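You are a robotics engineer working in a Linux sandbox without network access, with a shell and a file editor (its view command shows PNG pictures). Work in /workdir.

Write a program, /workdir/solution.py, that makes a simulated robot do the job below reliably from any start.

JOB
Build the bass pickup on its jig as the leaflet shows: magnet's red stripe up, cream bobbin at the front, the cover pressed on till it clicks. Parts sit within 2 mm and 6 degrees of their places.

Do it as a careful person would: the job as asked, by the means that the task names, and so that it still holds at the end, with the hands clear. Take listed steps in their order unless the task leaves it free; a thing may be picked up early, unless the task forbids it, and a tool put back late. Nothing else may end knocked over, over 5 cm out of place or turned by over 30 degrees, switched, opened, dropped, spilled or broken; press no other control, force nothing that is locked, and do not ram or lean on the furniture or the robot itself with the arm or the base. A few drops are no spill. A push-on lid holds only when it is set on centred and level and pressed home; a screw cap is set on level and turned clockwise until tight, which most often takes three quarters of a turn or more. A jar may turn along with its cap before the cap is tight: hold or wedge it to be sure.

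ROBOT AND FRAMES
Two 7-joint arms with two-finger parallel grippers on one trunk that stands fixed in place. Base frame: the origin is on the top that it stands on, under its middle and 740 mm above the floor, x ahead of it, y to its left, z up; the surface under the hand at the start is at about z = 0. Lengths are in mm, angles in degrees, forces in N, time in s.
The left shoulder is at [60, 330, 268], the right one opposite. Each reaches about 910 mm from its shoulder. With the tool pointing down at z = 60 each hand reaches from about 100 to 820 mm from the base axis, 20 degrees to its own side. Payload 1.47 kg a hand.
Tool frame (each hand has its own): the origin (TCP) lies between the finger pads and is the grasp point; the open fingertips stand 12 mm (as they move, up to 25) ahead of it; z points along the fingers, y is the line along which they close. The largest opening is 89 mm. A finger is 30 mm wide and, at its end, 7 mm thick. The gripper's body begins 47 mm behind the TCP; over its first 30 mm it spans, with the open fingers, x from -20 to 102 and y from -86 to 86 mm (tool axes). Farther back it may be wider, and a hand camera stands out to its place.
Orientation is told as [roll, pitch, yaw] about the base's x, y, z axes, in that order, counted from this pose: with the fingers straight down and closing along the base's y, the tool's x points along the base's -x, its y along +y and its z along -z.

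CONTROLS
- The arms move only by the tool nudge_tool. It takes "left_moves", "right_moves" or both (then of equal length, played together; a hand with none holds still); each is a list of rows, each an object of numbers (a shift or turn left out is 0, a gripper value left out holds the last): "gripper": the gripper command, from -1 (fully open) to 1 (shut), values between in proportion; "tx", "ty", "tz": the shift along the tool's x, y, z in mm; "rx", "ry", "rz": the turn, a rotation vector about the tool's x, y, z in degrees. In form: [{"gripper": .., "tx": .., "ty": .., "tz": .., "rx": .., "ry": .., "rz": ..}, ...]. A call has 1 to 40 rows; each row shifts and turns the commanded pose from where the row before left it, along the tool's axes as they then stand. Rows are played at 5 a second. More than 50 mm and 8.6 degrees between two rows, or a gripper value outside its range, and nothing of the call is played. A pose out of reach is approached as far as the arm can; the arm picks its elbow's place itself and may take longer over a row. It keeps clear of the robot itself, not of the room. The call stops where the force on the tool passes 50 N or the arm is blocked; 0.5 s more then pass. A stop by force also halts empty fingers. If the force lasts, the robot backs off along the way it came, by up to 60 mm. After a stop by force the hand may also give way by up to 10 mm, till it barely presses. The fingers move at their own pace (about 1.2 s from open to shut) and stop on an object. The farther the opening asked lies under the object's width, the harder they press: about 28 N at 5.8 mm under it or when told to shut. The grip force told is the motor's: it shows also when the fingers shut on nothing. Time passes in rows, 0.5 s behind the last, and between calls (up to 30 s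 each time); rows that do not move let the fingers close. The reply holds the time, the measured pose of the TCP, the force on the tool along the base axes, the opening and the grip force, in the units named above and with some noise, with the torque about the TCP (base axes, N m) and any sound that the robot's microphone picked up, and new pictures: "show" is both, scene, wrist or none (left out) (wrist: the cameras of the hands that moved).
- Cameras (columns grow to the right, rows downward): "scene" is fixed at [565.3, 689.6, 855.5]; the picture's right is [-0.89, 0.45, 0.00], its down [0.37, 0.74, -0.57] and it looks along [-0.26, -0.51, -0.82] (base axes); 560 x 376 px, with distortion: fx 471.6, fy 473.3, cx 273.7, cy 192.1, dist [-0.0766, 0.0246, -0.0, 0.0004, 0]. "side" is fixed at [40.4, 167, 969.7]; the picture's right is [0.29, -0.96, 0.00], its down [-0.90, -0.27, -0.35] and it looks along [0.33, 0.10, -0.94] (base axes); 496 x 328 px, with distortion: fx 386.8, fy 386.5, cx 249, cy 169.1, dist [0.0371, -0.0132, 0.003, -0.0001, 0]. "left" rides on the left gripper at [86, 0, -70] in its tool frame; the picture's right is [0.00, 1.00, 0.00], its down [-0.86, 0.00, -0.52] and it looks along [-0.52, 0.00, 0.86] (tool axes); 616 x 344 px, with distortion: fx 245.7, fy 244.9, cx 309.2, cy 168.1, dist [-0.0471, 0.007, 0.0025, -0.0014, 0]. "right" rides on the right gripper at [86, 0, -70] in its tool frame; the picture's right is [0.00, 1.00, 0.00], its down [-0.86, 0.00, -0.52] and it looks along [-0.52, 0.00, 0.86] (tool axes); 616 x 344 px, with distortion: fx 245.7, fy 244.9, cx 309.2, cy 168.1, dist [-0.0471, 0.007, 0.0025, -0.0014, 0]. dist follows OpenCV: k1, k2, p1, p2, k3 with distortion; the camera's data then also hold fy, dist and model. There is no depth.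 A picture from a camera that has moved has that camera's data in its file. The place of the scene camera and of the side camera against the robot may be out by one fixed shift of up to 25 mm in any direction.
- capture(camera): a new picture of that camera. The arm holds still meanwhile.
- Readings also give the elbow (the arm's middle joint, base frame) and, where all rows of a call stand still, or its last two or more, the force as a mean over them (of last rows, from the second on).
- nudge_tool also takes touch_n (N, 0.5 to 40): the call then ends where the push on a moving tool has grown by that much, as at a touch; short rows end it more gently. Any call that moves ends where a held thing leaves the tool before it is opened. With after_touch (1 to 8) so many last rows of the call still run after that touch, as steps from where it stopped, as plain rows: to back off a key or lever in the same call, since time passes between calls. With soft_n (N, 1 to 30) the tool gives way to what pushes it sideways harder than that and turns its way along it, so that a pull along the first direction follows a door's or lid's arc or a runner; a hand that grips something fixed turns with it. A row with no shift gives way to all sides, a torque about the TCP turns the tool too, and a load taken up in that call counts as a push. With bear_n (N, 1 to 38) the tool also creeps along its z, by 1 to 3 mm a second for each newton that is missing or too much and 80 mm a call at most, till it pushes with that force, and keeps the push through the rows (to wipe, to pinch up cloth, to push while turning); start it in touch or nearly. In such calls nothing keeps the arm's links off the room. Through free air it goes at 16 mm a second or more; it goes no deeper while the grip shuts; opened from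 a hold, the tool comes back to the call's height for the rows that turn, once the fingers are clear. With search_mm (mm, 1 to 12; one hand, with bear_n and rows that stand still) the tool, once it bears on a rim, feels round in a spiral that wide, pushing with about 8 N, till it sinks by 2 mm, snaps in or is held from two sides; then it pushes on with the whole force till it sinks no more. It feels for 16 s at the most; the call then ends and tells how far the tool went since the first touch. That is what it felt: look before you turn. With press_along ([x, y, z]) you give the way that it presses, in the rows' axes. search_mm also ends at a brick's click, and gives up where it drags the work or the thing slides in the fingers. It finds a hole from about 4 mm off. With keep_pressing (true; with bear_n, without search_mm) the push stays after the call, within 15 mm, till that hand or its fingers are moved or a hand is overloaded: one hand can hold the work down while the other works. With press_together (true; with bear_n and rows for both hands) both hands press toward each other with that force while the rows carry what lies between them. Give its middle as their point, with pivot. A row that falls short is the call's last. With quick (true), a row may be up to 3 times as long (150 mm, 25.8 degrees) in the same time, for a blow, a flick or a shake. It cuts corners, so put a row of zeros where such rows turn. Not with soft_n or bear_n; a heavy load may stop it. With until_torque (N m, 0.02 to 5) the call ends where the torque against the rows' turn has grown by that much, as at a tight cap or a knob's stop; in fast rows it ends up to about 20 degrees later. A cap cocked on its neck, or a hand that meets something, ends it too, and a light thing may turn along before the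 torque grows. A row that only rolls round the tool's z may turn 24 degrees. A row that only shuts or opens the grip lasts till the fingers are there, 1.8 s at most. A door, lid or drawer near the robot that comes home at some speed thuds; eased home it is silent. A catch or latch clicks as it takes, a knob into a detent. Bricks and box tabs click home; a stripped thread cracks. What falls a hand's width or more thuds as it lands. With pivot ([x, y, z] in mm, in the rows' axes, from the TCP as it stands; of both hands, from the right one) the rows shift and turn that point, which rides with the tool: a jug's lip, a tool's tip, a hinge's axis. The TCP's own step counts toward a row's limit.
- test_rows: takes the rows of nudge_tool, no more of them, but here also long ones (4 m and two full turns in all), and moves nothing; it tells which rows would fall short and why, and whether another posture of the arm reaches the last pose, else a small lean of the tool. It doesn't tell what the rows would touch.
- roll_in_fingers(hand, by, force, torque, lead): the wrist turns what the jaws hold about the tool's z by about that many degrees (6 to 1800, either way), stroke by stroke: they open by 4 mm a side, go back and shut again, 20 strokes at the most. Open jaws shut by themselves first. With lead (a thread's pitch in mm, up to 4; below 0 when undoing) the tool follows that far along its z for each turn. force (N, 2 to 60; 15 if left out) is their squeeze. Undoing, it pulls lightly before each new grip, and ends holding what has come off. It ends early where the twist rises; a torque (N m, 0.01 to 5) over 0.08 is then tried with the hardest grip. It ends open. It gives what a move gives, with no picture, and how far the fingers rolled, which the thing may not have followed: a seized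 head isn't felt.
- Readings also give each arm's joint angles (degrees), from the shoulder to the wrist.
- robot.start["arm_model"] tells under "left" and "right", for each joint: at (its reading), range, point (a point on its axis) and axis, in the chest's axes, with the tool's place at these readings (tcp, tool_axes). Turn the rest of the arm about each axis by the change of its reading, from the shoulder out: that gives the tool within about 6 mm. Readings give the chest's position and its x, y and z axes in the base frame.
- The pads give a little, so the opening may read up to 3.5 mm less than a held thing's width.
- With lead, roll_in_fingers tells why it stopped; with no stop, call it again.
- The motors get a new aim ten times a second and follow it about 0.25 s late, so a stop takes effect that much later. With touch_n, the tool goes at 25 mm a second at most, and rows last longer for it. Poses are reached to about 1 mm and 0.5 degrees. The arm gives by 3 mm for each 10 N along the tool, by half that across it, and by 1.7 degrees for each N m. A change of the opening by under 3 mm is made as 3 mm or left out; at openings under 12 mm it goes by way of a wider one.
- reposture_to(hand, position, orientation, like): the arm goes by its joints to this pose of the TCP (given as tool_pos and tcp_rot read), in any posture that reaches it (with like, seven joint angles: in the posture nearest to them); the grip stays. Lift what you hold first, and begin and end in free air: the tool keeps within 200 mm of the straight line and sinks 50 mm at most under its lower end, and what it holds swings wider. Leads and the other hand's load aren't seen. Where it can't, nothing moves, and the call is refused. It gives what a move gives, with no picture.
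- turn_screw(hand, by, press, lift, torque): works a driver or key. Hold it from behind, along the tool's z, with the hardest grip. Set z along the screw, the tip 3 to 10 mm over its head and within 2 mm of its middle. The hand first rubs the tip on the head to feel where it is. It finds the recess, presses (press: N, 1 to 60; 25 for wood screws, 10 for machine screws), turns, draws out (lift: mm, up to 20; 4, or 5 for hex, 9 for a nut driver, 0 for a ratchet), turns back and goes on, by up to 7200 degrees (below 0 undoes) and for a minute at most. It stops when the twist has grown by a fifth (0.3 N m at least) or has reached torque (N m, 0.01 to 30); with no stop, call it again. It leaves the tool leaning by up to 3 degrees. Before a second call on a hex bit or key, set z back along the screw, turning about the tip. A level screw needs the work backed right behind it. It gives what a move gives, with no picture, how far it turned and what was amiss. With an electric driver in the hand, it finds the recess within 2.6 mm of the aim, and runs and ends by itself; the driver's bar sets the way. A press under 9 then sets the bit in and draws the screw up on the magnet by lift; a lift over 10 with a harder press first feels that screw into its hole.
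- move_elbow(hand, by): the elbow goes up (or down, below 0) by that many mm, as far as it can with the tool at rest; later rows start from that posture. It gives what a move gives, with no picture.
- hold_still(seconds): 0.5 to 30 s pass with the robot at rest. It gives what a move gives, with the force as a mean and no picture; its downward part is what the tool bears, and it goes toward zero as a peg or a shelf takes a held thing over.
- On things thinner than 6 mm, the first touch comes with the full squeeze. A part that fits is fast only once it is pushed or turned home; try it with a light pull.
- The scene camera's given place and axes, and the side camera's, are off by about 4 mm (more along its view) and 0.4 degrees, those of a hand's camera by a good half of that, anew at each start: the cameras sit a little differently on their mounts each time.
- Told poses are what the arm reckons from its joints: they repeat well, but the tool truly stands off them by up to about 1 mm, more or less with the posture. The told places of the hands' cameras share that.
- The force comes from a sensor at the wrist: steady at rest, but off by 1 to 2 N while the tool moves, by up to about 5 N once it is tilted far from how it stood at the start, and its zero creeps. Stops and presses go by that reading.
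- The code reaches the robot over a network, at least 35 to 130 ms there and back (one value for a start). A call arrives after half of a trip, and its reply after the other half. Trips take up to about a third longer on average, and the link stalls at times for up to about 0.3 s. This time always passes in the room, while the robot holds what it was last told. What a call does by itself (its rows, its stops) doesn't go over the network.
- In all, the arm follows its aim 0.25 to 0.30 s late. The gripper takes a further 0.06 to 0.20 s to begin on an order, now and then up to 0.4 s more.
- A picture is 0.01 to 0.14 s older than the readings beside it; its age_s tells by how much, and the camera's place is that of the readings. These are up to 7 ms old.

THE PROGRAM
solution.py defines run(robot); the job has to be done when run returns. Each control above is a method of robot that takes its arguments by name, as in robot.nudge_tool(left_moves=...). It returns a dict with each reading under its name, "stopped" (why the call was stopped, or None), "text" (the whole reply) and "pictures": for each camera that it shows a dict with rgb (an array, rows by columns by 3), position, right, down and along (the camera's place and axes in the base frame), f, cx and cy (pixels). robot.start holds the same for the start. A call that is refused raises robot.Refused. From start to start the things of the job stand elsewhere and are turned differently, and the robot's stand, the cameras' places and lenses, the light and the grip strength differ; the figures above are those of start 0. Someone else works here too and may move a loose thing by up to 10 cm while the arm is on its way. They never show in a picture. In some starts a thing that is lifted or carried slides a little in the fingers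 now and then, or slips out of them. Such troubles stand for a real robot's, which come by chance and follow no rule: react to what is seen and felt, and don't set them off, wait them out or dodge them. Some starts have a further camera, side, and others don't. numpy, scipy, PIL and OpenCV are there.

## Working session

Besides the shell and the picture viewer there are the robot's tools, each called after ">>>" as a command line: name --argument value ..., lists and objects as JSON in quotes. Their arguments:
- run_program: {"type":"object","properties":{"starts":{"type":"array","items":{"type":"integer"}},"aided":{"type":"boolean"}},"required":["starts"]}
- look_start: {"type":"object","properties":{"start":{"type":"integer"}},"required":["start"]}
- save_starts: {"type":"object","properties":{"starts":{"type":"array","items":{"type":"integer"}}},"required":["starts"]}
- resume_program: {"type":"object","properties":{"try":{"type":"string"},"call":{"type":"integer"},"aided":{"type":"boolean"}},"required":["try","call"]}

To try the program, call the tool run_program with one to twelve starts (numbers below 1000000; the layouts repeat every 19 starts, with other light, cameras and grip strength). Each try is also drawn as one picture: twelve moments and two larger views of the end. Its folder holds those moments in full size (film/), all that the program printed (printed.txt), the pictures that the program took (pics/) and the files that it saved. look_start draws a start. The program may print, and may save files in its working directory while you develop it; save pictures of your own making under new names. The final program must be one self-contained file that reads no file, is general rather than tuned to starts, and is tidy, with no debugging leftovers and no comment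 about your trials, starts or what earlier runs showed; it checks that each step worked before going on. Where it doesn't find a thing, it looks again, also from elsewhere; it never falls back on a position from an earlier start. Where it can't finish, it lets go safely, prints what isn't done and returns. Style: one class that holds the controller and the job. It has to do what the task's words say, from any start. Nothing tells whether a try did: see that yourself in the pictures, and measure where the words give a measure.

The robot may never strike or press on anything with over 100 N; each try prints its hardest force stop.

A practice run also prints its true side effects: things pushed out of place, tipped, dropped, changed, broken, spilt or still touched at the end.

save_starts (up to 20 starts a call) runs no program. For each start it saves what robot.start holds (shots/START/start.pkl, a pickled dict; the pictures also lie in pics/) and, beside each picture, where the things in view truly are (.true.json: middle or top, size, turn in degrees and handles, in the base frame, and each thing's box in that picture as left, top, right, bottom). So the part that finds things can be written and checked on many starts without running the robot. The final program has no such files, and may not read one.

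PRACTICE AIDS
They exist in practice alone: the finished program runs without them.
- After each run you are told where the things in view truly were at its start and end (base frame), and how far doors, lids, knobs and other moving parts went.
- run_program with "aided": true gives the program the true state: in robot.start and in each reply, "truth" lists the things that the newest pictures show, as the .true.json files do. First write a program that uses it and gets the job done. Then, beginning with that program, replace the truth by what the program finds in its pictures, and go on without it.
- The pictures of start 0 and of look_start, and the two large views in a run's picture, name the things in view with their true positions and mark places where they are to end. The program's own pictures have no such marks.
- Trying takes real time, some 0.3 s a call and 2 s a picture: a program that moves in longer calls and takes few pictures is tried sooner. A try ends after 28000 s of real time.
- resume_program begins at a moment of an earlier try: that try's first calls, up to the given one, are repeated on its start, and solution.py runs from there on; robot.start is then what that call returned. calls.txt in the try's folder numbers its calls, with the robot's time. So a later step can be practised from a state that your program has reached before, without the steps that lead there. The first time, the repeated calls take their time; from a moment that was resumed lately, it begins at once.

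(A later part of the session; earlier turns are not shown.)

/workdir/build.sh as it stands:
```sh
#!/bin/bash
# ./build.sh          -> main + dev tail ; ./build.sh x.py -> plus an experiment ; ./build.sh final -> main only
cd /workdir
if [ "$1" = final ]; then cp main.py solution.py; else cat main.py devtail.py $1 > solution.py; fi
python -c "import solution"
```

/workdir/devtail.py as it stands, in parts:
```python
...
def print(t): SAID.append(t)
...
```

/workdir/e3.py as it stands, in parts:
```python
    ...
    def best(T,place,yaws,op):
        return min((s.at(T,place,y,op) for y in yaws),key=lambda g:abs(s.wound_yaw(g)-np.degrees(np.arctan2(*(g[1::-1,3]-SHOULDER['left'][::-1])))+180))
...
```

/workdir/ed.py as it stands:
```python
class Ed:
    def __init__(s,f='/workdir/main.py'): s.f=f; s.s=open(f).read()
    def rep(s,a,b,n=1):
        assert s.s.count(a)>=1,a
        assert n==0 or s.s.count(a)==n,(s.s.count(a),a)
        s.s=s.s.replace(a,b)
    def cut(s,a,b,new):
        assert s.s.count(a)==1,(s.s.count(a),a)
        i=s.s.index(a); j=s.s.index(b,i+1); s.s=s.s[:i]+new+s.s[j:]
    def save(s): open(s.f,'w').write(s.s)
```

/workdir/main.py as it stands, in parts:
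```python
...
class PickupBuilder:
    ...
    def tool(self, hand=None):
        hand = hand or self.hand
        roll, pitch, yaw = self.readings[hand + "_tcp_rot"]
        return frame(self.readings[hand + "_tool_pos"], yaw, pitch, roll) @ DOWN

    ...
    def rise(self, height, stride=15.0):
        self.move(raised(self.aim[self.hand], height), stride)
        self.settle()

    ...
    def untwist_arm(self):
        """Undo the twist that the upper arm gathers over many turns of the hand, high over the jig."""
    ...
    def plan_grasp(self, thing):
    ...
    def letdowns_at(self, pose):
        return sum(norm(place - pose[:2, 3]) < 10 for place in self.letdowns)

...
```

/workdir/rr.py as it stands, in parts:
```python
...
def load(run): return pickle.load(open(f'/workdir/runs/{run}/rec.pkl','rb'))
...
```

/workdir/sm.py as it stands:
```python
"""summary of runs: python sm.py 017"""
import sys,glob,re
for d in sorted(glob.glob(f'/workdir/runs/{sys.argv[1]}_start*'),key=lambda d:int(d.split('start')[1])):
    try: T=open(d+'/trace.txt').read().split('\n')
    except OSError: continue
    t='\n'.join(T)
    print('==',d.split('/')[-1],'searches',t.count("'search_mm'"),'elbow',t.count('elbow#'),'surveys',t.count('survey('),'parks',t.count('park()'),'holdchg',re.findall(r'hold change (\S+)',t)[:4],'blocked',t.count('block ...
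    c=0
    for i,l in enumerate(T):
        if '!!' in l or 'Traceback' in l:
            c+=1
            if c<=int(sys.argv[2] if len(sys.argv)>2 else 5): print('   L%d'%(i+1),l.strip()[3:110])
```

```bash
cd /workdir && grep -n "DROP\|STRAY\|!!" runs/021_start39/trace.txt | cut -c1-260; cat stray.py
```

```text
121:  !! the part slipped out of the fingers #89 t232 r666
185:  DROP pole at [-15.0,-31.9,98.5]: [-150.0,-33.0,5.0] tilt 90 z[-2.0, 12.0]; [20.0,-149.0,5.0] tilt 90 z[-2.0, 11.0]; [20.0,-154.0,5.0] tilt 90 z[0.0, 10.0]
186:  !! the part slipped out of the fingers (made to) #133 t348 r997
193:  STRAY None filled [] seem [] truth: [-150.0,-33.0,5.0] tilt 90 z[-2.0, 12.0]; [21.0,-160.0,5.0] tilt 90 z[-1.0, 11.0]
232:  DROP pole at [9.1,-7.2,97.3]: [-150.0,-33.0,5.0] tilt 90 z[-2.0, 12.0]; [21.0,-160.0,5.0] tilt 90 z[-1.0, 11.0]; [61.0,-115.0,5.0] tilt 90 z[-1.0, 11.0]; [63.0,-120.0,5.0] tilt 90 z[-1.0, 11.0]
233:  !! the part slipped out of the fingers (made to) #175 t439 r1240
240:  STRAY None filled [0] seem [4] truth: [-150.0,-33.0,5.0] tilt 90 z[-2.0, 12.0]; [21.0,-160.0,5.0] tilt 90 z[-1.0, 11.0]; [66.0,-124.0,5.0] tilt 90 z[-2.0, 12.0]
297:  DROP pole at [7.8,-23.3,96.6]: [-150.0,-33.0,5.0] tilt 90 z[-2.0, 12.0]; [21.0,-160.0,5.0] tilt 90 z[-1.0, 11.0]; [66.0,-124.0,5.0] tilt 90 z[-2.0, 12.0]; [9.0,-51.0,9.0] tilt 112 z[-1.0, 19.0]
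298:  !! the part slipped out of the fingers (made to) #233 t558 r1546
306:  STRAY ('lying pole', '[-33.7,-45.9,1.5,0.0,0.0,176.7]', 0.65) filled [0, 1, 2] seem [4] truth: [-150.0,-33.0,5.0] tilt 90 z[-2.0, 12.0]; [21.0,-160.0,5.0] tilt 90 z[-1.0, 11.0]; [66.0,-124.0,5.0] tilt 90 z[-2.0, 12.0]; [9.0,-51.0,9.0] tilt 112 z[-1.0, 19
312:   !! the lying pole is not between the fingers #245 t586 r1616
319:  STRAY ('lying pole', '[-33.5,-45.9,1.5,0.0,0.0,176.7]', 0.64) filled [0, 1, 2] seem [4] truth: [-150.0,-33.0,5.0] tilt 90 z[-2.0, 12.0]; [21.0,-160.0,5.0] tilt 90 z[-1.0, 11.0]; [66.0,-124.0,5.0] tilt 90 z[-2.0, 12.0]; [9.0,-51.0,9.0] tilt 112 z[-1.0, 19
326:   !! the lying pole is not between the fingers #258 t617 r1683
333:  STRAY ('lying pole', '[-33.7,-45.9,1.5,0.0,0.0,176.7]', 0.66) filled [0, 1, 2] seem [4] truth: [-150.0,-33.0,5.0] tilt 90 z[-2.0, 12.0]; [21.0,-160.0,5.0] tilt 90 z[-1.0, 11.0]; [66.0,-124.0,5.0] tilt 90 z[-2.0, 12.0]; [9.0,-51.0,9.0] tilt 112 z[-1.0, 19
339:   !! the lying pole is not between the fingers #270 t648 r1749
347:  STRAY ('lying pole', '[-33.0,-46.4,1.5,0.0,0.0,-177.3]', 0.66) filled [0, 1, 2] seem [4] truth: [-150.0,-33.0,5.0] tilt 90 z[-2.0, 12.0]; [21.0,-160.0,5.0] tilt 90 z[-1.0, 11.0]; [66.0,-124.0,5.0] tilt 90 z[-2.0, 12.0]; [9.0,-51.0,9.0] tilt 112 z[-1.0, 1
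353:   !! the lying pole is not between the fingers #283 t680 r1808
360:  STRAY ('lying pole', '[-32.5,-45.9,1.5,0.0,0.0,176.7]', 0.62) filled [0, 1, 2] seem [4] truth: [-150.0,-33.0,5.0] tilt 90 z[-2.0, 12.0]; [21.0,-160.0,5.0] tilt 90 z[-1.0, 11.0]; [66.0,-124.0,5.0] tilt 90 z[-2.0, 12.0]; [9.0,-51.0,9.0] tilt 112 z[-1.0, 19
366:   !! the lying pole is not between the fingers #295 t711 r1859
373:  STRAY ('lying pole', '[-34.2,-46.4,1.5,0.0,0.0,176.7]', 0.64) filled [0, 1, 2] seem [4] truth: [-150.0,-33.0,5.0] tilt 90 z[-2.0, 12.0]; [21.0,-160.0,5.0] tilt 90 z[-1.0, 11.0]; [66.0,-124.0,5.0] tilt 90 z[-2.0, 12.0]; [9.0,-51.0,9.0] tilt 112 z[-1.0, 19
379:   !! the lying pole is not between the fingers #307 t741 r1912
386:  STRAY ('lying pole', '[-33.5,-45.9,1.5,0.0,0.0,176.7]', 0.65) filled [0, 1, 2] seem [4] truth: [-150.0,-33.0,5.0] tilt 90 z[-2.0, 12.0]; [21.0,-160.0,5.0] tilt 90 z[-1.0, 11.0]; [66.0,-124.0,5.0] tilt 90 z[-2.0, 12.0]; [9.0,-51.0,9.0] tilt 112 z[-1.0, 19
392:   !! the lying pole is not between the fingers #319 t770 r1972
from off import *
import ast
def cases(run):
    o=Off(run); b=o.b; T=o.T
    for k in (PLATE,MAGNET,CREAM_BOBBIN,BLACK_BOBBIN):
        i=[i for i,l in enumerate(T) if 'is_seated(%s)'%k.name in l][-1]
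        l=next(l for l in T[i:] if 'fit([' in l); p=inv(b.jig)@P(re.search(r'\[\[(.*?)\]',l).group(1))
        b.built[k.name]=frame((*p[:2,3],k.seat[2]),yaw_of(p)); ref=o.views(l)
    out=[]
    for i,l in enumerate(T):
        if 'find_stray_pole()' in l:
            n=int(re.search(r'#(\d+)',l).group(1)); vs=[]
            while len(vs)<len(ref) and n+1<len(o.L):
                n+=1
                if o.L[n][0]=='nudge_tool' and o.L[n][1].get('show')=='wrist': vs.append(n)
            s=next((x for x in T[i:] if 'STRAY' in x),None)
            if s is None: continue
            filled=set(ast.literal_eval(re.search(r'filled (\[.*?\])',s).group(1)))
            tr=[(ast.literal_eval(a),int(t)) for a,t in re.findall(r'(\[[-\d.,]+\]) tilt (\d+)',s.split('truth:')[1])]
            out.append((vs,filled,tr))
    return o,ref,out
if __name__=='__main__':
    ims=[];lab=[]
    for run,k in (('021_start38',0),('021_start38',8),('021_start45',0),('021_start56',0),('021_start39',-1)):
        o,ref,C=cases(run); b=o.b; vs,b.filled,tr=C[k]; print(run,vs,b.filled,tr)
        V=[b.mark_changes(o.V(n),r) for n,r in zip(vs,ref)]
        c=carry(b.jig,(0,0,25))
        for v,r in list(zip(V,ref))[:2]:
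            print(np.round(to_step(inv(r.tool)@v.tool),1))
            ims.append(crop(b,r,c,half=110,z=1.1)); ims.append(crop(b,v,c,half=110,z=1.1))
            v.raw=np.dstack([v.classes[STEEL]*255]*3); ims.append(crop(b,v,c,half=110,z=1.1))
    mont(ims,'view/a.png',6)
```

```bash
cd /workdir && cat > t3.py <<'E'
from rr import *
import glob,sys
for d in sorted(glob.glob('runs/01[789]_start*')+glob.glob('runs/021_start*')):
    try: L=load(d.split('/')[1])
    except Exception as e: continue
    out=[];prev={'left':False,'right':False};mx=0;j5=0
    for n,(m,k,r) in enumerate(L):
        if not isinstance(r,dict): continue
        for h in prev:
            j=r.get(h+'_joint angles')
            if j is None: continue
            f=j[5]<0 or abs(j[4])>90
            mx=max(mx,abs(j[2])); j5=max(j5,abs(j[4]))
            if f!=prev[h]: out.append((n,h[0],'F' if f else 'ok',np.round(j).astype(int).tolist()))
            prev[h]=f
    print(d[5:],len(L),'J3max',round(mx),'J5max',round(j5),out[:4])
E
python t3.py
```

```text
017_start0 344 J3max 154 J5max 73 []
017_start14 273 J3max 74 J5max 72 []
017_start15 326 J3max 166 J5max 52 []
017_start16 283 J3max 54 J5max 37 []
017_start18 257 J3max 65 J5max 69 []
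017_start3 229 J3max 64 J5max 71 []
017_start5 414 J3max 62 J5max 39 []
017_start8 288 J3max 74 J5max 46 []
018_start0 333 J3max 71 J5max 92 [(258, 'l', 'F', [-52, 33, 49, 136, 92, 24, -156]), (260, 'l', 'ok', [-57, 23, 54, 139, 87, 28, -146])]
018_start1 308 J3max 67 J5max 46 []
018_start10 290 J3max 68 J5max 45 []
018_start11 293 J3max 53 J5max 43 []
018_start12 268 J3max 64 J5max 44 []
018_start18 297 J3max 65 J5max 45 []
018_start2 285 J3max 62 J5max 44 []
018_start3 339 J3max 63 J5max 42 []
018_start4 266 J3max 70 J5max 56 []
018_start5 333 J3max 64 J5max 95 [(272, 'l', 'F', [0, 20, -12, 136, 93, 52, -149]), (275, 'l', 'ok', [0, 16, -13, 137, 89, 51, -144])]
018_start7 305 J3max 59 J5max 34 []
018_start9 267 J3max 64 J5max 46 []
019_start19 504 J3max 63 J5max 100 [(252, 'l', 'F', [-34, 23, 29, 135, 92, 36, -150]), (255, 'l', 'ok', [-34, 17, 29, 137, 90, 38, -145]), (306, 'l', 'F', [-16, 16, 12, 138, 95, 42, -146]), (312, 'l', 'ok', [-4, 34, -1, 99, 31, 73, 39])]
019_start20 1100 J3max 173 J5max 103 [(465, 'l', 'F', [-148, -19, 138, 140, 96, 58, -145]), (471, 'l', 'ok', [-152, -51, 136, 81, 42, 99, 7]), (539, 'l', 'F', [-71, -60, 114, 146, 30, -1, 60]), (545, 'l', 'ok', [-96, -23, 125, 138, -87, 28, 146])]
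019_start22 538 J3max 65 J5max 104 [(317, 'l', 'F', [-28, 16, 28, 139, 96, 37, -148]), (323, 'l', 'ok', [-9, 43, 14, 84, 10, 85, 31]), (376, 'l', 'F', [-6, 14, 4, 140, 98, 42, -147]), (382, 'l', 'ok', [6, 42, -6, 83, 22, 89, 23])]
019_start23 399 J3max 62 J5max 43 []
019_start25 900 J3max 63 J5max 74 []
019_start26 1138 J3max 141 J5max 97 [(334, 'l', 'F', [-27, 16, 24, 138, 94, 39, -146]), (340, 'l', 'ok', [-7, 43, 10, 83, 12, 87, 28])]
019_start27 487 J3max 127 J5max 68 []
019_start28 540 J3max 172 J5max 61 []
019_start32 518 J3max 70 J5max 131 [(324, 'l', 'F', [0, 4, -3, 150, 124, 19, -65]), (328, 'l', 'ok', [0, -20, 25, 156, 12, 42, 126])]
019_start34 416 J3max 151 J5max 84 []
019_start36 806 J3max 136 J5max 59 [(164, 'l', 'F', [86, -27, -39, 178, 23, -2, -56]), (171, 'l', 'ok', [72, -18, -22, 160, -48, 52, 132]), (529, 'l', 'F', [-104, 60, 64, 125, 31, -43, -73]), (536, 'l', 'ok', [-11, -17, 45, 156, 20, 38, -27])]
019_start37 209 J3max 129 J5max 132 [(148, 'r', 'F', [173, -48, -112, 127, -102, 53, 107]), (152, 'r', 'ok', [175, -31, -116, 128, -87, 42, 102]), (194, 'r', 'F', [166, -94, -87, 129, -126, 99, 175])]
021_start38 330 J3max 106 J5max 166 [(231, 'l', 'F', [47, 12, 8, 139, 134, -46, -42]), (262, 'l', 'ok', [24, -28, 0, 146, 0, 62, 0])]
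021_start39 322 J3max 77 J5max 45 []
021_start41 508 J3max 80 J5max 55 []
021_start42 334 J3max 70 J5max 65 []
021_start44 309 J3max 66 J5max 60 []
021_start45 220 J3max 60 J5max 34 []
021_start46 271 J3max 73 J5max 70 []
021_start47 275 J3max 70 J5max 43 []
021_start51 258 J3max 82 J5max 59 []
021_start53 248 J3max 71 J5max 56 []
021_start55 334 J3max 140 J5max 67 []
021_start56 286 J3max 84 J5max 39 []
```

```bash
cd /workdir && cat > e5.py <<'E'
from ed import Ed
e=Ed()
e.rep('''        """Undo the twist that the upper arm gathers over many turns of the hand, high over the jig."""
        if abs(self.readings[self.hand + "_joint angles"][2]) < 80:
            return
''','''        """High over the jig, undo a twisted upper arm or a flipped wrist, which would limit the hand's turns."""
        _, _, upper_arm, _, forearm, wrist, _ = self.readings[self.hand + "_joint angles"]
        if abs(upper_arm) < 80 and abs(forearm) < 110 and wrist > 0:
            return
''')
e.rep('''    def plan_grasp(self, thing):
''','''    def plan_grasp(self, thing):
        self.untwist_arm()
''')
e.rep('''        if best.quality < (0.5 if self.letdowns_at(thing.pose) else 0.62) or best.score < best.kind.likely - 0.14:
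''','''        roughly = self.letdowns_at(thing.pose) or best.kind is not upright
        if best.score < best.kind.likely - 0.14 or best.quality < (min(0.5, 1.1 - best.score) if roughly else 0.62):
''')
e.rep('''            self.rise(100, stride=45)
''','''            self.rise(max(CLEAR_HEIGHT - self.tool()[2, 3], 0), stride=45)
''')
e.rep('''PARK_HEIGHT = 295.0
''','''CLEAR_HEIGHT = 200.0
PARK_HEIGHT = 295.0
''')
e.save()
E
python e5.py && (echo "FORCE='poles'"; cat chaos2.py) > chaos3.py && ./build.sh chaos3.py
```

```text
(no output)
```

>>> run_program --starts '[57,58,59,60,61,62,63,64,65,66]' --aided true

```text
start 57: the program ran to its end; ended at 1396 s after 689 calls; force stops 0; side effects: none; picture: runs/022_start57/film.png
truly, at the start (base frame, mm): brass baseplate middle [306.0, 337.0, 9.0], turned 92.0 degrees; bar magnet middle [465.0, 210.0, 3.0], turned 51.0 degrees; cream bobbin middle [564.0, 228.0, 7.0], turned -124.0 degrees; black bobbin middle [532.0, 348.0, 7.0], turned -142.0 degrees; pole piece middle [263.0, 59.0, 13.0], turned 118.0 degrees; pole piece middle [203.0, 186.0, 13.0], turned 112.0 degrees; pole piece middle [68.0, 160.0, 13.0], turned 114.0 degrees; pole piece middle [350.0, 56.0, 13.0], turned -12.0 degrees; pole piece middle [514.0, 253.0, 13.0], turned 174.0 degrees; pole piece middle [435.0, 242.0, 5.0], turned 45.0 degrees; pole piece middle [214.0, 276.0, 13.0], turned -15.0 degrees; pole piece middle [390.0, 159.0, 13.0], turned 141.0 degrees; pickup cover middle [291.0, -16.0, 11.0], turned -154.0 degrees; magnet rest middle [424.0, 127.0, 5.0], turned -135.0 degrees; leaflet middle [608.0, 16.0, 133.0], turned -146.0 degrees; baseplate rest middle [456.0, 371.0, 6.0], turned -135.0 degrees
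truly, at the end (base frame, mm): brass baseplate middle [353.0, 198.0, 29.0], turned 45.0 degrees; bar magnet middle [354.0, 199.0, 25.0], turned 46.0 degrees; cream bobbin middle [345.0, 206.0, 35.0], turned -135.0 degrees; black bobbin middle [361.0, 190.0, 35.0], turned -135.0 degrees; pole piece middle [381.0, 210.0, 35.0], turned -72.0 degrees; pole piece middle [355.0, 183.0, 35.0], turned -14.0 degrees; pole piece middle [368.0, 197.0, 35.0], turned -168.0 degrees; pole piece middle [352.0, 213.0, 35.0], turned 144.0 degrees; pole piece middle [338.0, 200.0, 35.0], turned -148.0 degrees; pole piece middle [341.0, 170.0, 35.0], turned 10.0 degrees; pole piece middle [365.0, 227.0, 35.0], turned 56.0 degrees; pole piece middle [325.0, 186.0, 35.0], turned -149.0 degrees; pickup cover middle [353.0, 198.0, 33.0], turned -135.0 degrees; magnet rest middle [424.0, 127.0, 5.0], turned -135.0 degrees; pole rack middle [191.0, 92.0, 7.0], turned -135.0 degrees; baseplate rest middle [456.0, 371.0, 6.0], turned -135.0 degrees
5 setbacks; The pickup is built and the cover has clicked.

start 58: the program ran to its end; ended at 1156 s after 513 calls; force stops 0; side effects: none; picture: runs/022_start58/film.png
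truly, at the start (base frame, mm): brass baseplate middle [623.0, 223.0, 9.0], turned -115.0 degrees; bar magnet middle [392.0, 135.0, 5.0], turned -22.0 degrees; cream bobbin middle [567.0, 253.0, 7.0], turned -148.0 degrees; black bobbin middle [535.0, 315.0, 7.0], turned -136.0 degrees; pole piece middle [349.0, -85.0, 13.0], turned -41.0 degrees; pole piece middle [466.0, 300.0, 13.0], turned -114.0 degrees; pole piece middle [482.0, 178.0, 13.0], turned 62.0 degrees; pole piece middle [525.0, 89.0, 13.0], turned -175.0 degrees; pole piece middle [261.0, 229.0, 13.0], turned 28.0 degrees; pole piece middle [233.0, 243.0, 13.0], turned -23.0 degrees; pole piece middle [200.0, -27.0, 13.0], turned -174.0 degrees; pole piece middle [342.0, 256.0, 13.0], turned -109.0 degrees; pickup cover middle [401.0, 2.0, 11.0], turned -155.0 degrees; leaflet middle [575.0, -54.0, 133.0], turned -135.0 degrees; baseplate rest middle [456.0, 371.0, 6.0], turned -135.0 degrees; magnet rest middle [414.0, 119.0, 5.0], turned -139.0 degrees
truly, at the end (base frame, mm): brass baseplate middle [354.0, 198.0, 29.0], turned -135.0 degrees; bar magnet middle [354.0, 198.0, 25.0], turned 45.0 degrees; cream bobbin middle [345.0, 206.0, 35.0], turned -135.0 degrees; black bobbin middle [362.0, 190.0, 35.0], turned -135.0 degrees; pole piece middle [382.0, 210.0, 35.0], turned -168.0 degrees; pole piece middle [325.0, 186.0, 35.0], turned -70.0 degrees; pole piece middle [355.0, 183.0, 35.0], turned 122.0 degrees; pole piece middle [352.0, 213.0, 35.0], turned -145.0 degrees; pole piece middle [366.0, 226.0, 35.0], turned 100.0 degrees; pole piece middle [342.0, 170.0, 35.0], turned -36.0 degrees; pole piece middle [338.0, 199.0, 35.0], turned -36.0 degrees; pole piece middle [368.0, 197.0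, 35.0], turned 14.0 degrees; pickup cover middle [354.0, 198.0, 33.0], turned -135.0 degrees; magnet rest middle [414.0, 119.0, 5.0], turned -139.0 degrees; pole rack middle [191.0, 92.0, 7.0], turned -135.0 degrees; baseplate rest middle [456.0, 371.0, 6.0], turned -135.0 degrees
5 setbacks; The pickup is built and the cover has clicked.

start 59: the program ran to its end; ended at 975 s after 411 calls; force stops 0; side effects: none; picture: runs/022_start59/film.png
truly, at the start (base frame, mm): brass baseplate middle [292.0, 356.0, 16.0], turned -170.0 degrees; bar magnet middle [377.0, 61.0, 11.0], turned 105.0 degrees; cream bobbin middle [503.0, 103.0, 7.0], turned -138.0 degrees; black bobbin middle [471.0, 325.0, 7.0], turned -155.0 degrees; pole piece middle [468.0, 161.0, 13.0], turned 81.0 degrees; pole piece middle [407.0, 10.0, 13.0], turned 111.0 degrees; pole piece middle [131.0, 144.0, 13.0], turned -166.0 degrees; pole piece middle [86.0, 157.0, 13.0], turned -73.0 degrees; pole piece middle [45.0, 150.0, 13.0], turned 112.0 degrees; pole piece middle [303.0, 38.0, 13.0], turned 44.0 degrees; pole piece middle [218.0, 291.0, 13.0], turned 2.0 degrees; pole piece middle [155.0, 195.0, 13.0], turned 26.0 degrees; pickup cover middle [246.0, -19.0, 11.0], turned -118.0 degrees; leaflet middle [548.0, -67.0, 133.0], turned -143.0 degrees; magnet rest middle [389.0, 92.0, 5.0], turned -135.0 degrees; baseplate rest middle [374.0, 343.0, 6.0], turned -148.0 degrees
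truly, at the end (base frame, mm): brass baseplate middle [318.0, 163.0, 29.0], turned 45.0 degrees; bar magnet middle [318.0, 163.0, 25.0], turned -135.0 degrees; cream bobbin middle [310.0, 172.0, 35.0], turned -135.0 degrees; black bobbin middle [326.0, 155.0, 35.0], turned -135.0 degrees; pole piece middle [317.0, 178.0, 35.0], turned 146.0 degrees; pole piece middle [304.0, 165.0, 35.0], turned 153.0 degrees; pole piece middle [347.0, 175.0, 35.0], turned -56.0 degrees; pole piece middle [290.0, 151.0, 35.0], turned 169.0 degrees; pole piece middle [334.0, 162.0, 35.0], turned -148.0 degrees; pole piece middle [320.0, 148.0, 35.0], turned 116.0 degrees; pole piece middle [330.0, 192.0, 35.0], turned 65.0 degrees; pole piece middle [306.0, 135.0, 35.0], turned -11.0 degrees; pickup cover middle [318.0, 163.0, 33.0], turned 45.0 degrees; magnet rest middle [389.0, 92.0, 5.0], turned -135.0 degrees; baseplate rest middle [374.0, 343.0, 6.0], turned -148.0 degrees; pole rack middle [156.0, 57.0, 7.0], turned -135.0 degrees
5 setbacks; The pickup is built and the cover has clicked.

start 60: the program ran to its end; ended at 1765 s after 766 calls; force stops 0; side effects: none; picture: runs/022_start60/film.png
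truly, at the start (base frame, mm): brass baseplate middle [509.0, 172.0, 17.0], turned 120.0 degrees; bar magnet middle [410.0, 129.0, 5.0], turned 151.0 degrees; cream bobbin middle [499.0, 227.0, 7.0], turned -128.0 degrees; black bobbin middle [492.0, 294.0, 7.0], turned -130.0 degrees; pole piece middle [102.0, 61.0, 13.0], turned -47.0 degrees; pole piece middle [245.0, 73.0, 5.0], turned 7.0 degrees; pole piece middle [157.0, 188.0, 13.0], turned 41.0 degrees; pole piece middle [215.0, 313.0, 13.0], turned -178.0 degrees; pole piece middle [190.0, -21.0, 13.0], turned 35.0 degrees; pole piece middle [419.0, 173.0, 13.0], turned 27.0 degrees; pole piece middle [226.0, 26.0, 13.0], turned 167.0 degrees; pole piece middle [46.0, 203.0, 13.0], turned -105.0 degrees; pickup cover middle [346.0, 71.0, 11.0], turned -173.0 degrees; leaflet middle [623.0, 4.0, 133.0], turned -138.0 degrees; magnet rest middle [438.0, 124.0, 5.0], turned -128.0 degrees; baseplate rest middle [456.0, 371.0, 6.0], turned -135.0 degrees
truly, at the end (base frame, mm): brass baseplate middle [353.0, 198.0, 29.0], turned 45.0 degrees; bar magnet middle [353.0, 198.0, 25.0], turned -135.0 degrees; cream bobbin middle [345.0, 207.0, 35.0], turned -135.0 degrees; black bobbin middle [361.0, 190.0, 35.0], turned -135.0 degrees; pole piece middle [381.0, 210.0, 35.0], turned -21.0 degrees; pole piece middle [362.0, 103.0, 5.0], turned -82.0 degrees; pole piece middle [365.0, 227.0, 35.0], turned 146.0 degrees; pole piece middle [338.0, 200.0, 35.0], turned -122.0 degrees; pole piece middle [324.0, 186.0, 35.0], turned 147.0 degrees; pole piece middle [354.0, 184.0, 35.0], turned -146.0 degrees; pole piece middle [352.0, 213.0, 35.0], turned -81.0 degrees; pole piece middle [368.0, 197.0, 35.0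], turned 102.0 degrees; pickup cover middle [346.0, 70.0, 11.0], turned -174.0 degrees; magnet rest middle [438.0, 124.0, 5.0], turned -128.0 degrees; pole rack middle [188.0, 107.0, 7.0], turned -153.0 degrees; baseplate rest middle [456.0, 371.0, 6.0], turned -135.0 degrees
10 setbacks; ended early

start 61: the program ran to its end; ended at 1187 s after 554 calls; force stops 0; side effects: none; picture: runs/022_start61/film.png
truly, at the start (base frame, mm): brass baseplate middle [605.0, 205.0, 9.0], turned -150.0 degrees; bar magnet middle [386.0, 67.0, 3.0], turned -58.0 degrees; cream bobbin middle [529.0, 235.0, 7.0], turned -132.0 degrees; black bobbin middle [542.0, 320.0, 7.0], turned 58.0 degrees; pole piece middle [232.0, 321.0, 13.0], turned 59.0 degrees; pole piece middle [457.0, 292.0, 13.0], turned 1.0 degrees; pole piece middle [284.0, 285.0, 13.0], turned 36.0 degrees; pole piece middle [390.0, -66.0, 13.0], turned 45.0 degrees; pole piece middle [56.0, 57.0, 13.0], turned 159.0 degrees; pole piece middle [494.0, 165.0, 13.0], turned 122.0 degrees; pole piece middle [313.0, 230.0, 13.0], turned 124.0 degrees; pole piece middle [376.0, 10.0, 13.0], turned -112.0 degrees; pickup cover middle [267.0, -47.0, 11.0], turned -137.0 degrees; leaflet middle [572.0, -64.0, 133.0], turned -135.0 degrees; baseplate rest middle [456.0, 371.0, 6.0], turned -135.0 degrees; magnet rest middle [424.0, 127.0, 5.0], turned -135.0 degrees
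truly, at the end (base frame, mm): brass baseplate middle [354.0, 198.0, 29.0], turned -135.0 degrees; bar magnet middle [353.0, 198.0, 25.0], turned 45.0 degrees; cream bobbin middle [346.0, 206.0, 35.0], turned -135.0 degrees; black bobbin middle [362.0, 190.0, 35.0], turned 45.0 degrees; pole piece middle [369.0, 196.0, 35.0], turned -101.0 degrees; pole piece middle [366.0, 226.0, 35.0], turned 46.0 degrees; pole piece middle [356.0, 183.0, 35.0], turned 101.0 degrees; pole piece middle [383.0, 210.0, 35.0], turned -146.0 degrees; pole piece middle [342.0, 170.0, 35.0], turned -170.0 degrees; pole piece middle [352.0, 212.0, 35.0], turned -169.0 degrees; pole piece middle [325.0, 186.0, 35.0], turned -174.0 degrees; pole piece middle [339.0, 199.0, 35.0], turned 10.0 degrees; pickup cover middle [354.0, 198.0, 33.0], turned 45.0 degrees; magnet rest middle [424.0, 127.0, 5.0], turned -135.0 degrees; pole rack middle [191.0, 92.0, 7.0], turned -135.0 degrees; baseplate rest middle [456.0, 371.0, 6.0], turned -135.0 degrees
4 setbacks; The pickup is built and the cover has clicked.

start 62: the program ran to its end; ended at 1151 s after 488 calls; force stops 0; side effects: none; picture: runs/022_start62/film.png
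truly, at the start (base frame, mm): brass baseplate middle [451.0, 314.0, 21.0], turned 106.0 degrees; bar magnet middle [456.0, 147.0, 3.0], turned 144.0 degrees; cream bobbin middle [579.0, 266.0, 7.0], turned 12.0 degrees; black bobbin middle [475.0, 225.0, 7.0], turned -102.0 degrees; pole piece middle [76.0, 103.0, 13.0], turned 13.0 degrees; pole piece middle [364.0, 69.0, 13.0], turned 164.0 degrees; pole piece middle [430.0, 51.0, 13.0], turned 119.0 degrees; pole piece middle [306.0, -85.0, 13.0], turned 63.0 degrees; pole piece middle [322.0, 300.0, 13.0], turned -127.0 degrees; pole piece middle [252.0, 250.0, 13.0], turned -138.0 degrees; pole piece middle [330.0, 243.0, 9.0], turned 29.0 degrees; pole piece middle [364.0, 115.0, 13.0], turned -71.0 degrees; pickup cover middle [255.0, -3.0, 11.0], turned -122.0 degrees; leaflet middle [529.0, -47.0, 133.0], turned -132.0 degrees; magnet rest middle [424.0, 127.0, 5.0], turned -135.0 degrees; baseplate rest middle [449.0, 376.0, 6.0], turned -132.0 degrees
truly, at the end (base frame, mm): brass baseplate middle [354.0, 198.0, 29.0], turned 45.0 degrees; bar magnet middle [355.0, 198.0, 25.0], turned 45.0 degrees; cream bobbin middle [346.0, 206.0, 35.0], turned 45.0 degrees; black bobbin middle [362.0, 190.0, 35.0], turned 45.0 degrees; pole piece middle [326.0, 186.0, 35.0], turned 124.0 degrees; pole piece middle [339.0, 199.0, 35.0], turned -71.0 degrees; pole piece middle [353.0, 213.0, 35.0], turned 146.0 degrees; pole piece middle [342.0, 169.0, 35.0], turned 4.0 degrees; pole piece middle [382.0, 210.0, 35.0], turned -78.0 degrees; pole piece middle [369.0, 196.0, 35.0], turned -5.0 degrees; pole piece middle [355.0, 183.0, 35.0], turned 148.0 degrees; pole piece middle [366.0, 226.0, 35.0], turned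 11.0 degrees; pickup cover middle [354.0, 198.0, 33.0], turned 45.0 degrees; magnet rest middle [424.0, 127.0, 5.0], turned -135.0 degrees; pole rack middle [191.0, 92.0, 7.0], turned -135.0 degrees; baseplate rest middle [449.0, 376.0, 6.0], turned -132.0 degrees
4 setbacks; The pickup is built and the cover has clicked.

start 63: the program ran to its end; ended at 1040 s after 555 calls; force stops 0; side effects: none; picture: runs/022_start63/film.png
truly, at the start (base frame, mm): brass baseplate middle [177.0, -43.0, 17.0], turned 76.0 degrees; bar magnet middle [431.0, -272.0, 3.0], turned -173.0 degrees; cream bobbin middle [329.0, -60.0, 7.0], turned -60.0 degrees; black bobbin middle [197.0, -96.0, 7.0], turned -93.0 degrees; pole piece middle [380.0, -148.0, 13.0], turned 6.0 degrees; pole piece middle [368.0, -365.0, 13.0], turned -76.0 degrees; pole piece middle [432.0, -204.0, 13.0], turned 73.0 degrees; pole piece middle [171.0, -248.0, 13.0], turned 67.0 degrees; pole piece middle [178.0, -178.0, 13.0], turned 36.0 degrees; pole piece middle [176.0, -573.0, 13.0], turned 176.0 degrees; pole piece middle [154.0, -492.0, 13.0], turned 163.0 degrees; pole piece middle [291.0, -153.0, 13.0], turned 136.0 degrees; pickup cover middle [328.0, -431.0, 11.0], turned 5.0 degrees; leaflet middle [604.0, -223.0, 133.0], turned -93.0 degrees; pole rack middle [220.0, -450.0, 7.0], turned -90.0 degrees; magnet rest middle [360.0, -260.0, 5.0], turned -90.0 degrees
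truly, at the end (base frame, mm): brass baseplate middle [260.0, -259.0, 29.0], turned 90.0 degrees; bar magnet middle [260.0, -259.0, 25.0], turned -90.0 degrees; cream bobbin middle [249.0, -259.0, 35.0], turned -90.0 degrees; black bobbin middle [272.0, -259.0, 35.0], turned -90.0 degrees; pole piece middle [249.0, -269.0, 35.0], turned 83.0 degrees; pole piece middle [249.0, -250.0, 35.0], turned -46.0 degrees; pole piece middle [272.0, -231.0, 35.0], turned 148.0 degrees; pole piece middle [272.0, -269.0, 35.0], turned -108.0 degrees; pole piece middle [249.0, -231.0, 35.0], turned 65.0 degrees; pole piece middle [272.0, -250.0, 35.0], turned -33.0 degrees; pole piece middle [273.0, -288.0, 35.0], turned -65.0 degrees; pole piece middle [249.0, -288.0, 35.0], turned -168.0 degrees; pickup cover middle [260.0, -259.0, 33.0], turned 90.0 degrees; magnet rest middle [360.0, -260.0, 5.0], turned -90.0 degrees; pole rack middle [220.0, -450.0, 7.0], turned -90.0 degrees; baseplate rest middle [112.0, -75.0, 6.0], turned -92.0 degrees
3 setbacks; The pickup is built and the cover has clicked.

start 64: the program ran to its end; ended at 1094 s after 467 calls; force stops 0; side effects: none; picture: runs/022_start64/film.png
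truly, at the start (base frame, mm): brass baseplate middle [331.0, 348.0, 9.0], turned 137.0 degrees; bar magnet middle [495.0, 213.0, 3.0], turned 84.0 degrees; cream bobbin middle [551.0, 188.0, 7.0], turned -104.0 degrees; black bobbin middle [484.0, 288.0, 7.0], turned 45.0 degrees; pole piece middle [367.0, -18.0, 13.0], turned 100.0 degrees; pole piece middle [217.0, 6.0, 13.0], turned 12.0 degrees; pole piece middle [262.0, -16.0, 13.0], turned -137.0 degrees; pole piece middle [312.0, 246.0, 13.0], turned -120.0 degrees; pole piece middle [217.0, 335.0, 13.0], turned 100.0 degrees; pole piece middle [247.0, 166.0, 13.0], turned -79.0 degrees; pole piece middle [234.0, 212.0, 13.0], turned 115.0 degrees; pickup cover middle [331.0, 70.0, 11.0], turned -7.0 degrees; baseplate rest middle [456.0, 371.0, 6.0], turned -135.0 degrees; leaflet middle [611.0, 5.0, 133.0], turned -139.0 degrees; magnet rest middle [424.0, 127.0, 5.0], turned -135.0 degrees; pole rack middle [191.0, 92.0, 7.0], turned -135.0 degrees
truly, at the end (base frame, mm): brass baseplate middle [353.0, 198.0, 29.0], turned 45.0 degrees; bar magnet middle [353.0, 198.0, 25.0], turned -135.0 degrees; cream bobbin middle [345.0, 206.0, 35.0], turned 45.0 degrees; black bobbin middle [361.0, 190.0, 35.0], turned 45.0 degrees; pole piece middle [325.0, 186.0, 35.0], turned 139.0 degrees; pole piece middle [382.0, 210.0, 35.0], turned 124.0 degrees; pole piece middle [342.0, 185.0, 46.0], turned -97.0 degrees; pole piece middle [365.0, 226.0, 35.0], turned -57.0 degrees; pole piece middle [338.0, 200.0, 35.0], turned 146.0 degrees; pole piece middle [367.0, 196.0, 35.0], turned 128.0 degrees; pole piece middle [157.0, 246.0, 13.0], turned 54.0 degrees; pole piece middle [351.0, 213.0, 35.0], turned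 -169.0 degrees; pickup cover middle [331.0, 70.0, 11.0], turned -7.0 degrees; magnet rest middle [424.0, 127.0, 5.0], turned -134.0 degrees; pole rack middle [191.0, 92.0, 7.0], turned -135.0 degrees; baseplate rest middle [456.0, 371.0, 6.0], turned -135.0 degrees
11 setbacks; Stopped: too many setbacks. Not fitted: cover; poles in: 6 of 8.

start 65: the program ran to its end; ended at 1215 s after 537 calls; force stops 0; side effects: none; picture: runs/022_start65/film.png
truly, at the start (base frame, mm): brass baseplate middle [268.0, 131.0, 16.0], turned -1.0 degrees; bar magnet middle [358.0, 101.0, 9.0], turned 128.0 degrees; cream bobbin middle [133.0, 155.0, 7.0], turned 31.0 degrees; black bobbin middle [143.0, 40.0, 7.0], turned -18.0 degrees; pole piece middle [514.0, 29.0, 13.0], turned -150.0 degrees; pole piece middle [242.0, 229.0, 13.0], turned -98.0 degrees; pole piece middle [625.0, 131.0, 13.0], turned -106.0 degrees; pole piece middle [603.0, -96.0, 13.0], turned -75.0 degrees; pole piece middle [260.0, -104.0, 13.0], turned 42.0 degrees; pole piece middle [387.0, -114.0, 13.0], turned 68.0 degrees; pole piece middle [589.0, 11.0, 13.0], turned 34.0 degrees; pole piece middle [350.0, -143.0, 13.0], turned 168.0 degrees; pickup cover middle [470.0, 156.0, 11.0], turned -18.0 degrees; leaflet middle [396.0, 367.0, 133.0], turned 0.0 degrees; magnet rest middle [319.0, 129.0, 5.0], turned 1.0 degrees; pole rack middle [500.0, -30.0, 7.0], turned 0.0 degrees
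truly, at the end (base frame, mm): brass baseplate middle [311.0, 10.0, 29.0], turned 0.0 degrees; bar magnet middle [310.0, 10.0, 25.0], turned 0.0 degrees; cream bobbin middle [311.0, -2.0, 35.0], turned 0.0 degrees; black bobbin middle [311.0, 22.0, 35.0], turned 0.0 degrees; pole piece middle [301.0, 22.0, 35.0], turned 152.0 degrees; pole piece middle [321.0, -2.0, 35.0], turned -127.0 degrees; pole piece middle [282.0, 22.0, 35.0], turned -146.0 degrees; pole piece middle [320.0, 22.0, 35.0], turned -101.0 degrees; pole piece middle [283.0, -2.0, 35.0], turned 2.0 degrees; pole piece middle [301.0, -2.0, 35.0], turned 34.0 degrees; pole piece middle [340.0, -2.0, 35.0], turned -15.0 degrees; pole piece middle [339.0, 22.0, 35.0], turned 124.0 degrees; pickup cover middle [311.0, 10.0, 33.0], turned 0.0 degrees; leaflet middle [396.0, 367.0, 133.0], turned 0.0 degrees; magnet rest middle [319.0, 129.0, 5.0], turned 1.0 degrees; pole rack middle [500.0, -30.0, 7.0], turned 0.0 degrees
7 setbacks; The pickup is built and the cover has clicked.

start 66: the program ran to its end; ended at 748 s after 335 calls; force stops 0; side effects: none; picture: runs/022_start66/film.png
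truly, at the start (base frame, mm): brass baseplate middle [595.0, 334.0, 9.0], turned 138.0 degrees; bar magnet middle [468.0, 180.0, 3.0], turned -11.0 degrees; cream bobbin middle [580.0, 193.0, 7.0], turned -114.0 degrees; black bobbin middle [531.0, 237.0, 7.0], turned 45.0 degrees; pole piece middle [421.0, 300.0, 13.0], turned -77.0 degrees; pole piece middle [331.0, -73.0, 13.0], turned -157.0 degrees; pole piece middle [176.0, 179.0, 13.0], turned -113.0 degrees; pole piece middle [372.0, 108.0, 13.0], turned 69.0 degrees; pole piece middle [333.0, 86.0, 13.0], turned 61.0 degrees; pole piece middle [248.0, 212.0, 13.0], turned 80.0 degrees; pole piece middle [275.0, 241.0, 13.0], turned -12.0 degrees; pole piece middle [106.0, 47.0, 13.0], turned -147.0 degrees; pickup cover middle [444.0, 54.0, 11.0], turned -134.0 degrees; baseplate rest middle [456.0, 371.0, 6.0], turned -135.0 degrees; leaflet middle [606.0, -21.0, 133.0], turned -138.0 degrees; magnet rest middle [424.0, 127.0, 5.0], turned -135.0 degrees
truly, at the end (base frame, mm): brass baseplate middle [354.0, 197.0, 29.0], turned 45.0 degrees; bar magnet middle [354.0, 198.0, 25.0], turned 45.0 degrees; cream bobbin middle [346.0, 206.0, 35.0], turned -135.0 degrees; black bobbin middle [362.0, 189.0, 35.0], turned 45.0 degrees; pole piece middle [369.0, 195.0, 35.0], turned -35.0 degrees; pole piece middle [325.0, 186.0, 35.0], turned -58.0 degrees; pole piece middle [366.0, 226.0, 35.0], turned -14.0 degrees; pole piece middle [339.0, 199.0, 35.0], turned 149.0 degrees; pole piece middle [352.0, 212.0, 35.0], turned 146.0 degrees; pole piece middle [382.0, 209.0, 35.0], turned 154.0 degrees; pole piece middle [355.0, 182.0, 35.0], turned 125.0 degrees; pole piece middle [342.0, 169.0, 35.0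], turned -18.0 degrees; pickup cover middle [354.0, 197.0, 33.0], turned -135.0 degrees; magnet rest middle [424.0, 127.0, 5.0], turned -135.0 degrees; pole rack middle [191.0, 92.0, 7.0], turned -135.0 degrees; baseplate rest middle [456.0, 371.0, 6.0], turned -135.0 degrees
3 setbacks; The pickup is built and the cover has clicked.
```

```bash
cd /workdir; python sm.py 022 14 | grep -v "made to"; grep -n "DROP\|STRAY\|!!" runs/022_start64/trace.txt | cut -c1-240
```

```text
== 022_start57 searches 6 elbow 11 surveys 6 parks 3 holdchg ['[0.7,0.2,-2.8,-0.0,-0.6,-0.4]'] blocked 0 #687 t1394 r4561
== 022_start58 searches 5 elbow 6 surveys 6 parks 1 holdchg [] blocked 0 #511 t1154 r3947
   L341 no pole stands there #292 t665 r2503
== 022_start59 searches 4 elbow 8 surveys 6 parks 1 holdchg [] blocked 0 #409 t973 r3706
   L392 the part slipped out of the fingers #335 t784 r2792
== 022_start60 searches 5 elbow 37 surveys 45 parks 1 holdchg [] blocked 0 #762 t1755 r5494
   L425 the left hand did not get where it was sent #377 t867 r3228
   L516 the fingers met something beside the lying pole #466 t1060 r3806
   L584 no pole stands there #531 t1216 r4109
   L652 no pole stands there #596 t1370 r4465
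   L727 no pole lies there #667 t1536 r4888
   L797 no pole stands there #736 t1696 r5326
== 022_start61 searches 8 elbow 8 surveys 7 parks 3 holdchg [] blocked 0 #552 t1184 r4210
== 022_start62 searches 5 elbow 6 surveys 5 parks 1 holdchg [] blocked 0 #486 t1149 r4035
   L311 the part slipped out of the fingers #265 t604 r2231
== 022_start63 searches 2 elbow 36 surveys 4 parks 3 holdchg [] blocked 0 #553 t1038 r3615
== 022_start64 searches 5 elbow 4 surveys 4 parks 1 holdchg [] blocked 0 #465 t1091 r3781
   L443 the fingers met something beside the lying pole #399 t927 r3301
   L455 the fingers met something beside the lying pole #410 t953 r3385
   L467 the fingers met something beside the lying pole #421 t980 r3471
   L479 the fingers met something beside the lying pole #432 t1007 r3551
   L491 the fingers met something beside the lying pole #443 t1035 r3634
   L503 the fingers met something beside the lying pole #454 t1063 r3707
   L515 the fingers met something beside the lying pole #465 t1091 r3781
== 022_start65 searches 3 elbow 6 surveys 8 parks 1 holdchg [] blocked 0 #535 t1212 r4052
   L63 the magnet is not between the fingers #52 t124 r321
   L234 the part slipped out of the fingers #175 t384 r1312
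   L354 the part slipped out of the fingers #281 t613 r2101
   L400 the part slipped out of the fingers #320 t696 r2366
== 022_start66 searches 0 elbow 5 surveys 4 parks 1 holdchg [] blocked 0 #333 t746 r2725
   L62 the magnet is not between the fingers #44 t129 r329
188:  DROP pole at [10.4,-10.5,97.1]: [2.0,-18.0,46.0] tilt 90 z[39.0, 52.0]
189:  !! the part slipped out of the fingers (made to) #147 t359 r1358
197:  STRAY ('lying pole', '[1.1,-19.1,41.0,0.0,0.0,-147.0]', 0.83) filled [0, 1] seem [] truth: [2.0,-18.0,46.0] tilt 90 z[39.0, 52.0]
208:  STRAY None filled [0, 1] seem [] truth: [-138.0,117.0,5.0] tilt 90 z[-2.0, 11.0]
249:  DROP pole at [50.7,18.2,96.8]: [-138.0,117.0,5.0] tilt 90 z[-2.0, 11.0]
250:  !! the part slipped out of the fingers (made to) #208 t493 r1893
258:  STRAY ('pole', '[49.7,15.8,21.6,0.0,0.0,135.0]', 0.6) filled [0, 1, 2] seem [] truth: [-138.0,117.0,5.0] tilt 90 z[-2.0, 11.0]
269:  STRAY None filled [0, 1, 2] seem [] truth: [-138.0,117.0,5.0] tilt 90 z[-2.0, 11.0]
309:  DROP pole at [24.2,28.6,96.3]: [13.0,82.0,5.0] tilt 90 z[-2.0, 11.0]; [-138.0,117.0,5.0] tilt 90 z[-2.0, 11.0]
310:  !! the part slipped out of the fingers (made to) #269 t628 r2351
317:  STRAY None filled [0, 1, 2, 3] seem [] truth: [13.0,82.0,5.0] tilt 90 z[-2.0, 11.0]; [-138.0,117.0,5.0] tilt 90 z[-2.0, 11.0]
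428:  DROP pole at [9.2,12.7,98.1]: [18.0,2.0,46.0] tilt 90 z[39.0, 53.0]
429:  !! the part slipped out of the fingers (made to) #387 t899 r3212
438:  STRAY ('lying pole', '[17.0,2.1,41.0,0.0,0.0,-51.0]', 0.82) filled [0, 1, 2, 3, 4, 5] seem [] truth: [18.0,2.0,46.0] tilt 90 z[39.0, 53.0]
443:   !! the fingers met something beside the lying pole #399 t927 r3301
450:  STRAY ('lying pole', '[16.5,1.6,41.0,0.0,0.0,-54.0]', 0.81) filled [0, 1, 2, 3, 4, 5] seem [] truth: [18.0,2.0,46.0] tilt 90 z[39.0, 53.0]
455:   !! the fingers met something beside the lying pole #410 t953 r3385
462:  STRAY ('lying pole', '[16.9,2.2,41.0,0.0,0.0,-51.0]', 0.81) filled [0, 1, 2, 3, 4, 5] seem [] truth: [18.0,2.0,46.0] tilt 90 z[39.0, 52.0]
467:   !! the fingers met something beside the lying pole #421 t980 r3471
474:  STRAY ('lying pole', '[16.5,1.6,41.0,0.0,0.0,-54.0]', 0.82) filled [0, 1, 2, 3, 4, 5] seem [] truth: [18.0,2.0,46.0] tilt 90 z[39.0, 53.0]
479:   !! the fingers met something beside the lying pole #432 t1007 r3551
486:  STRAY ('lying pole', '[16.4,2.7,41.0,0.0,0.0,-51.0]', 0.83) filled [0, 1, 2, 3, 4, 5] seem [] truth: [18.0,2.0,46.0] tilt 90 z[39.0, 53.0]
491:   !! the fingers met something beside the lying pole #443 t1035 r3634
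498:  STRAY ('lying pole', '[16.4,1.7,41.0,0.0,0.0,-51.0]', 0.81) filled [0, 1, 2, 3, 4, 5] seem [] truth: [18.0,2.0,46.0] tilt 90 z[39.0, 53.0]
503:   !! the fingers met something beside the lying pole #454 t1063 r3707
510:  STRAY ('lying pole', '[16.5,1.6,41.0,0.0,0.0,-54.0]', 0.82) filled [0, 1, 2, 3, 4, 5] seem [] truth: [18.0,2.0,46.0] tilt 90 z[39.0, 53.0]
515:   !! the fingers met something beside the lying pole #465 t1091 r3781
```

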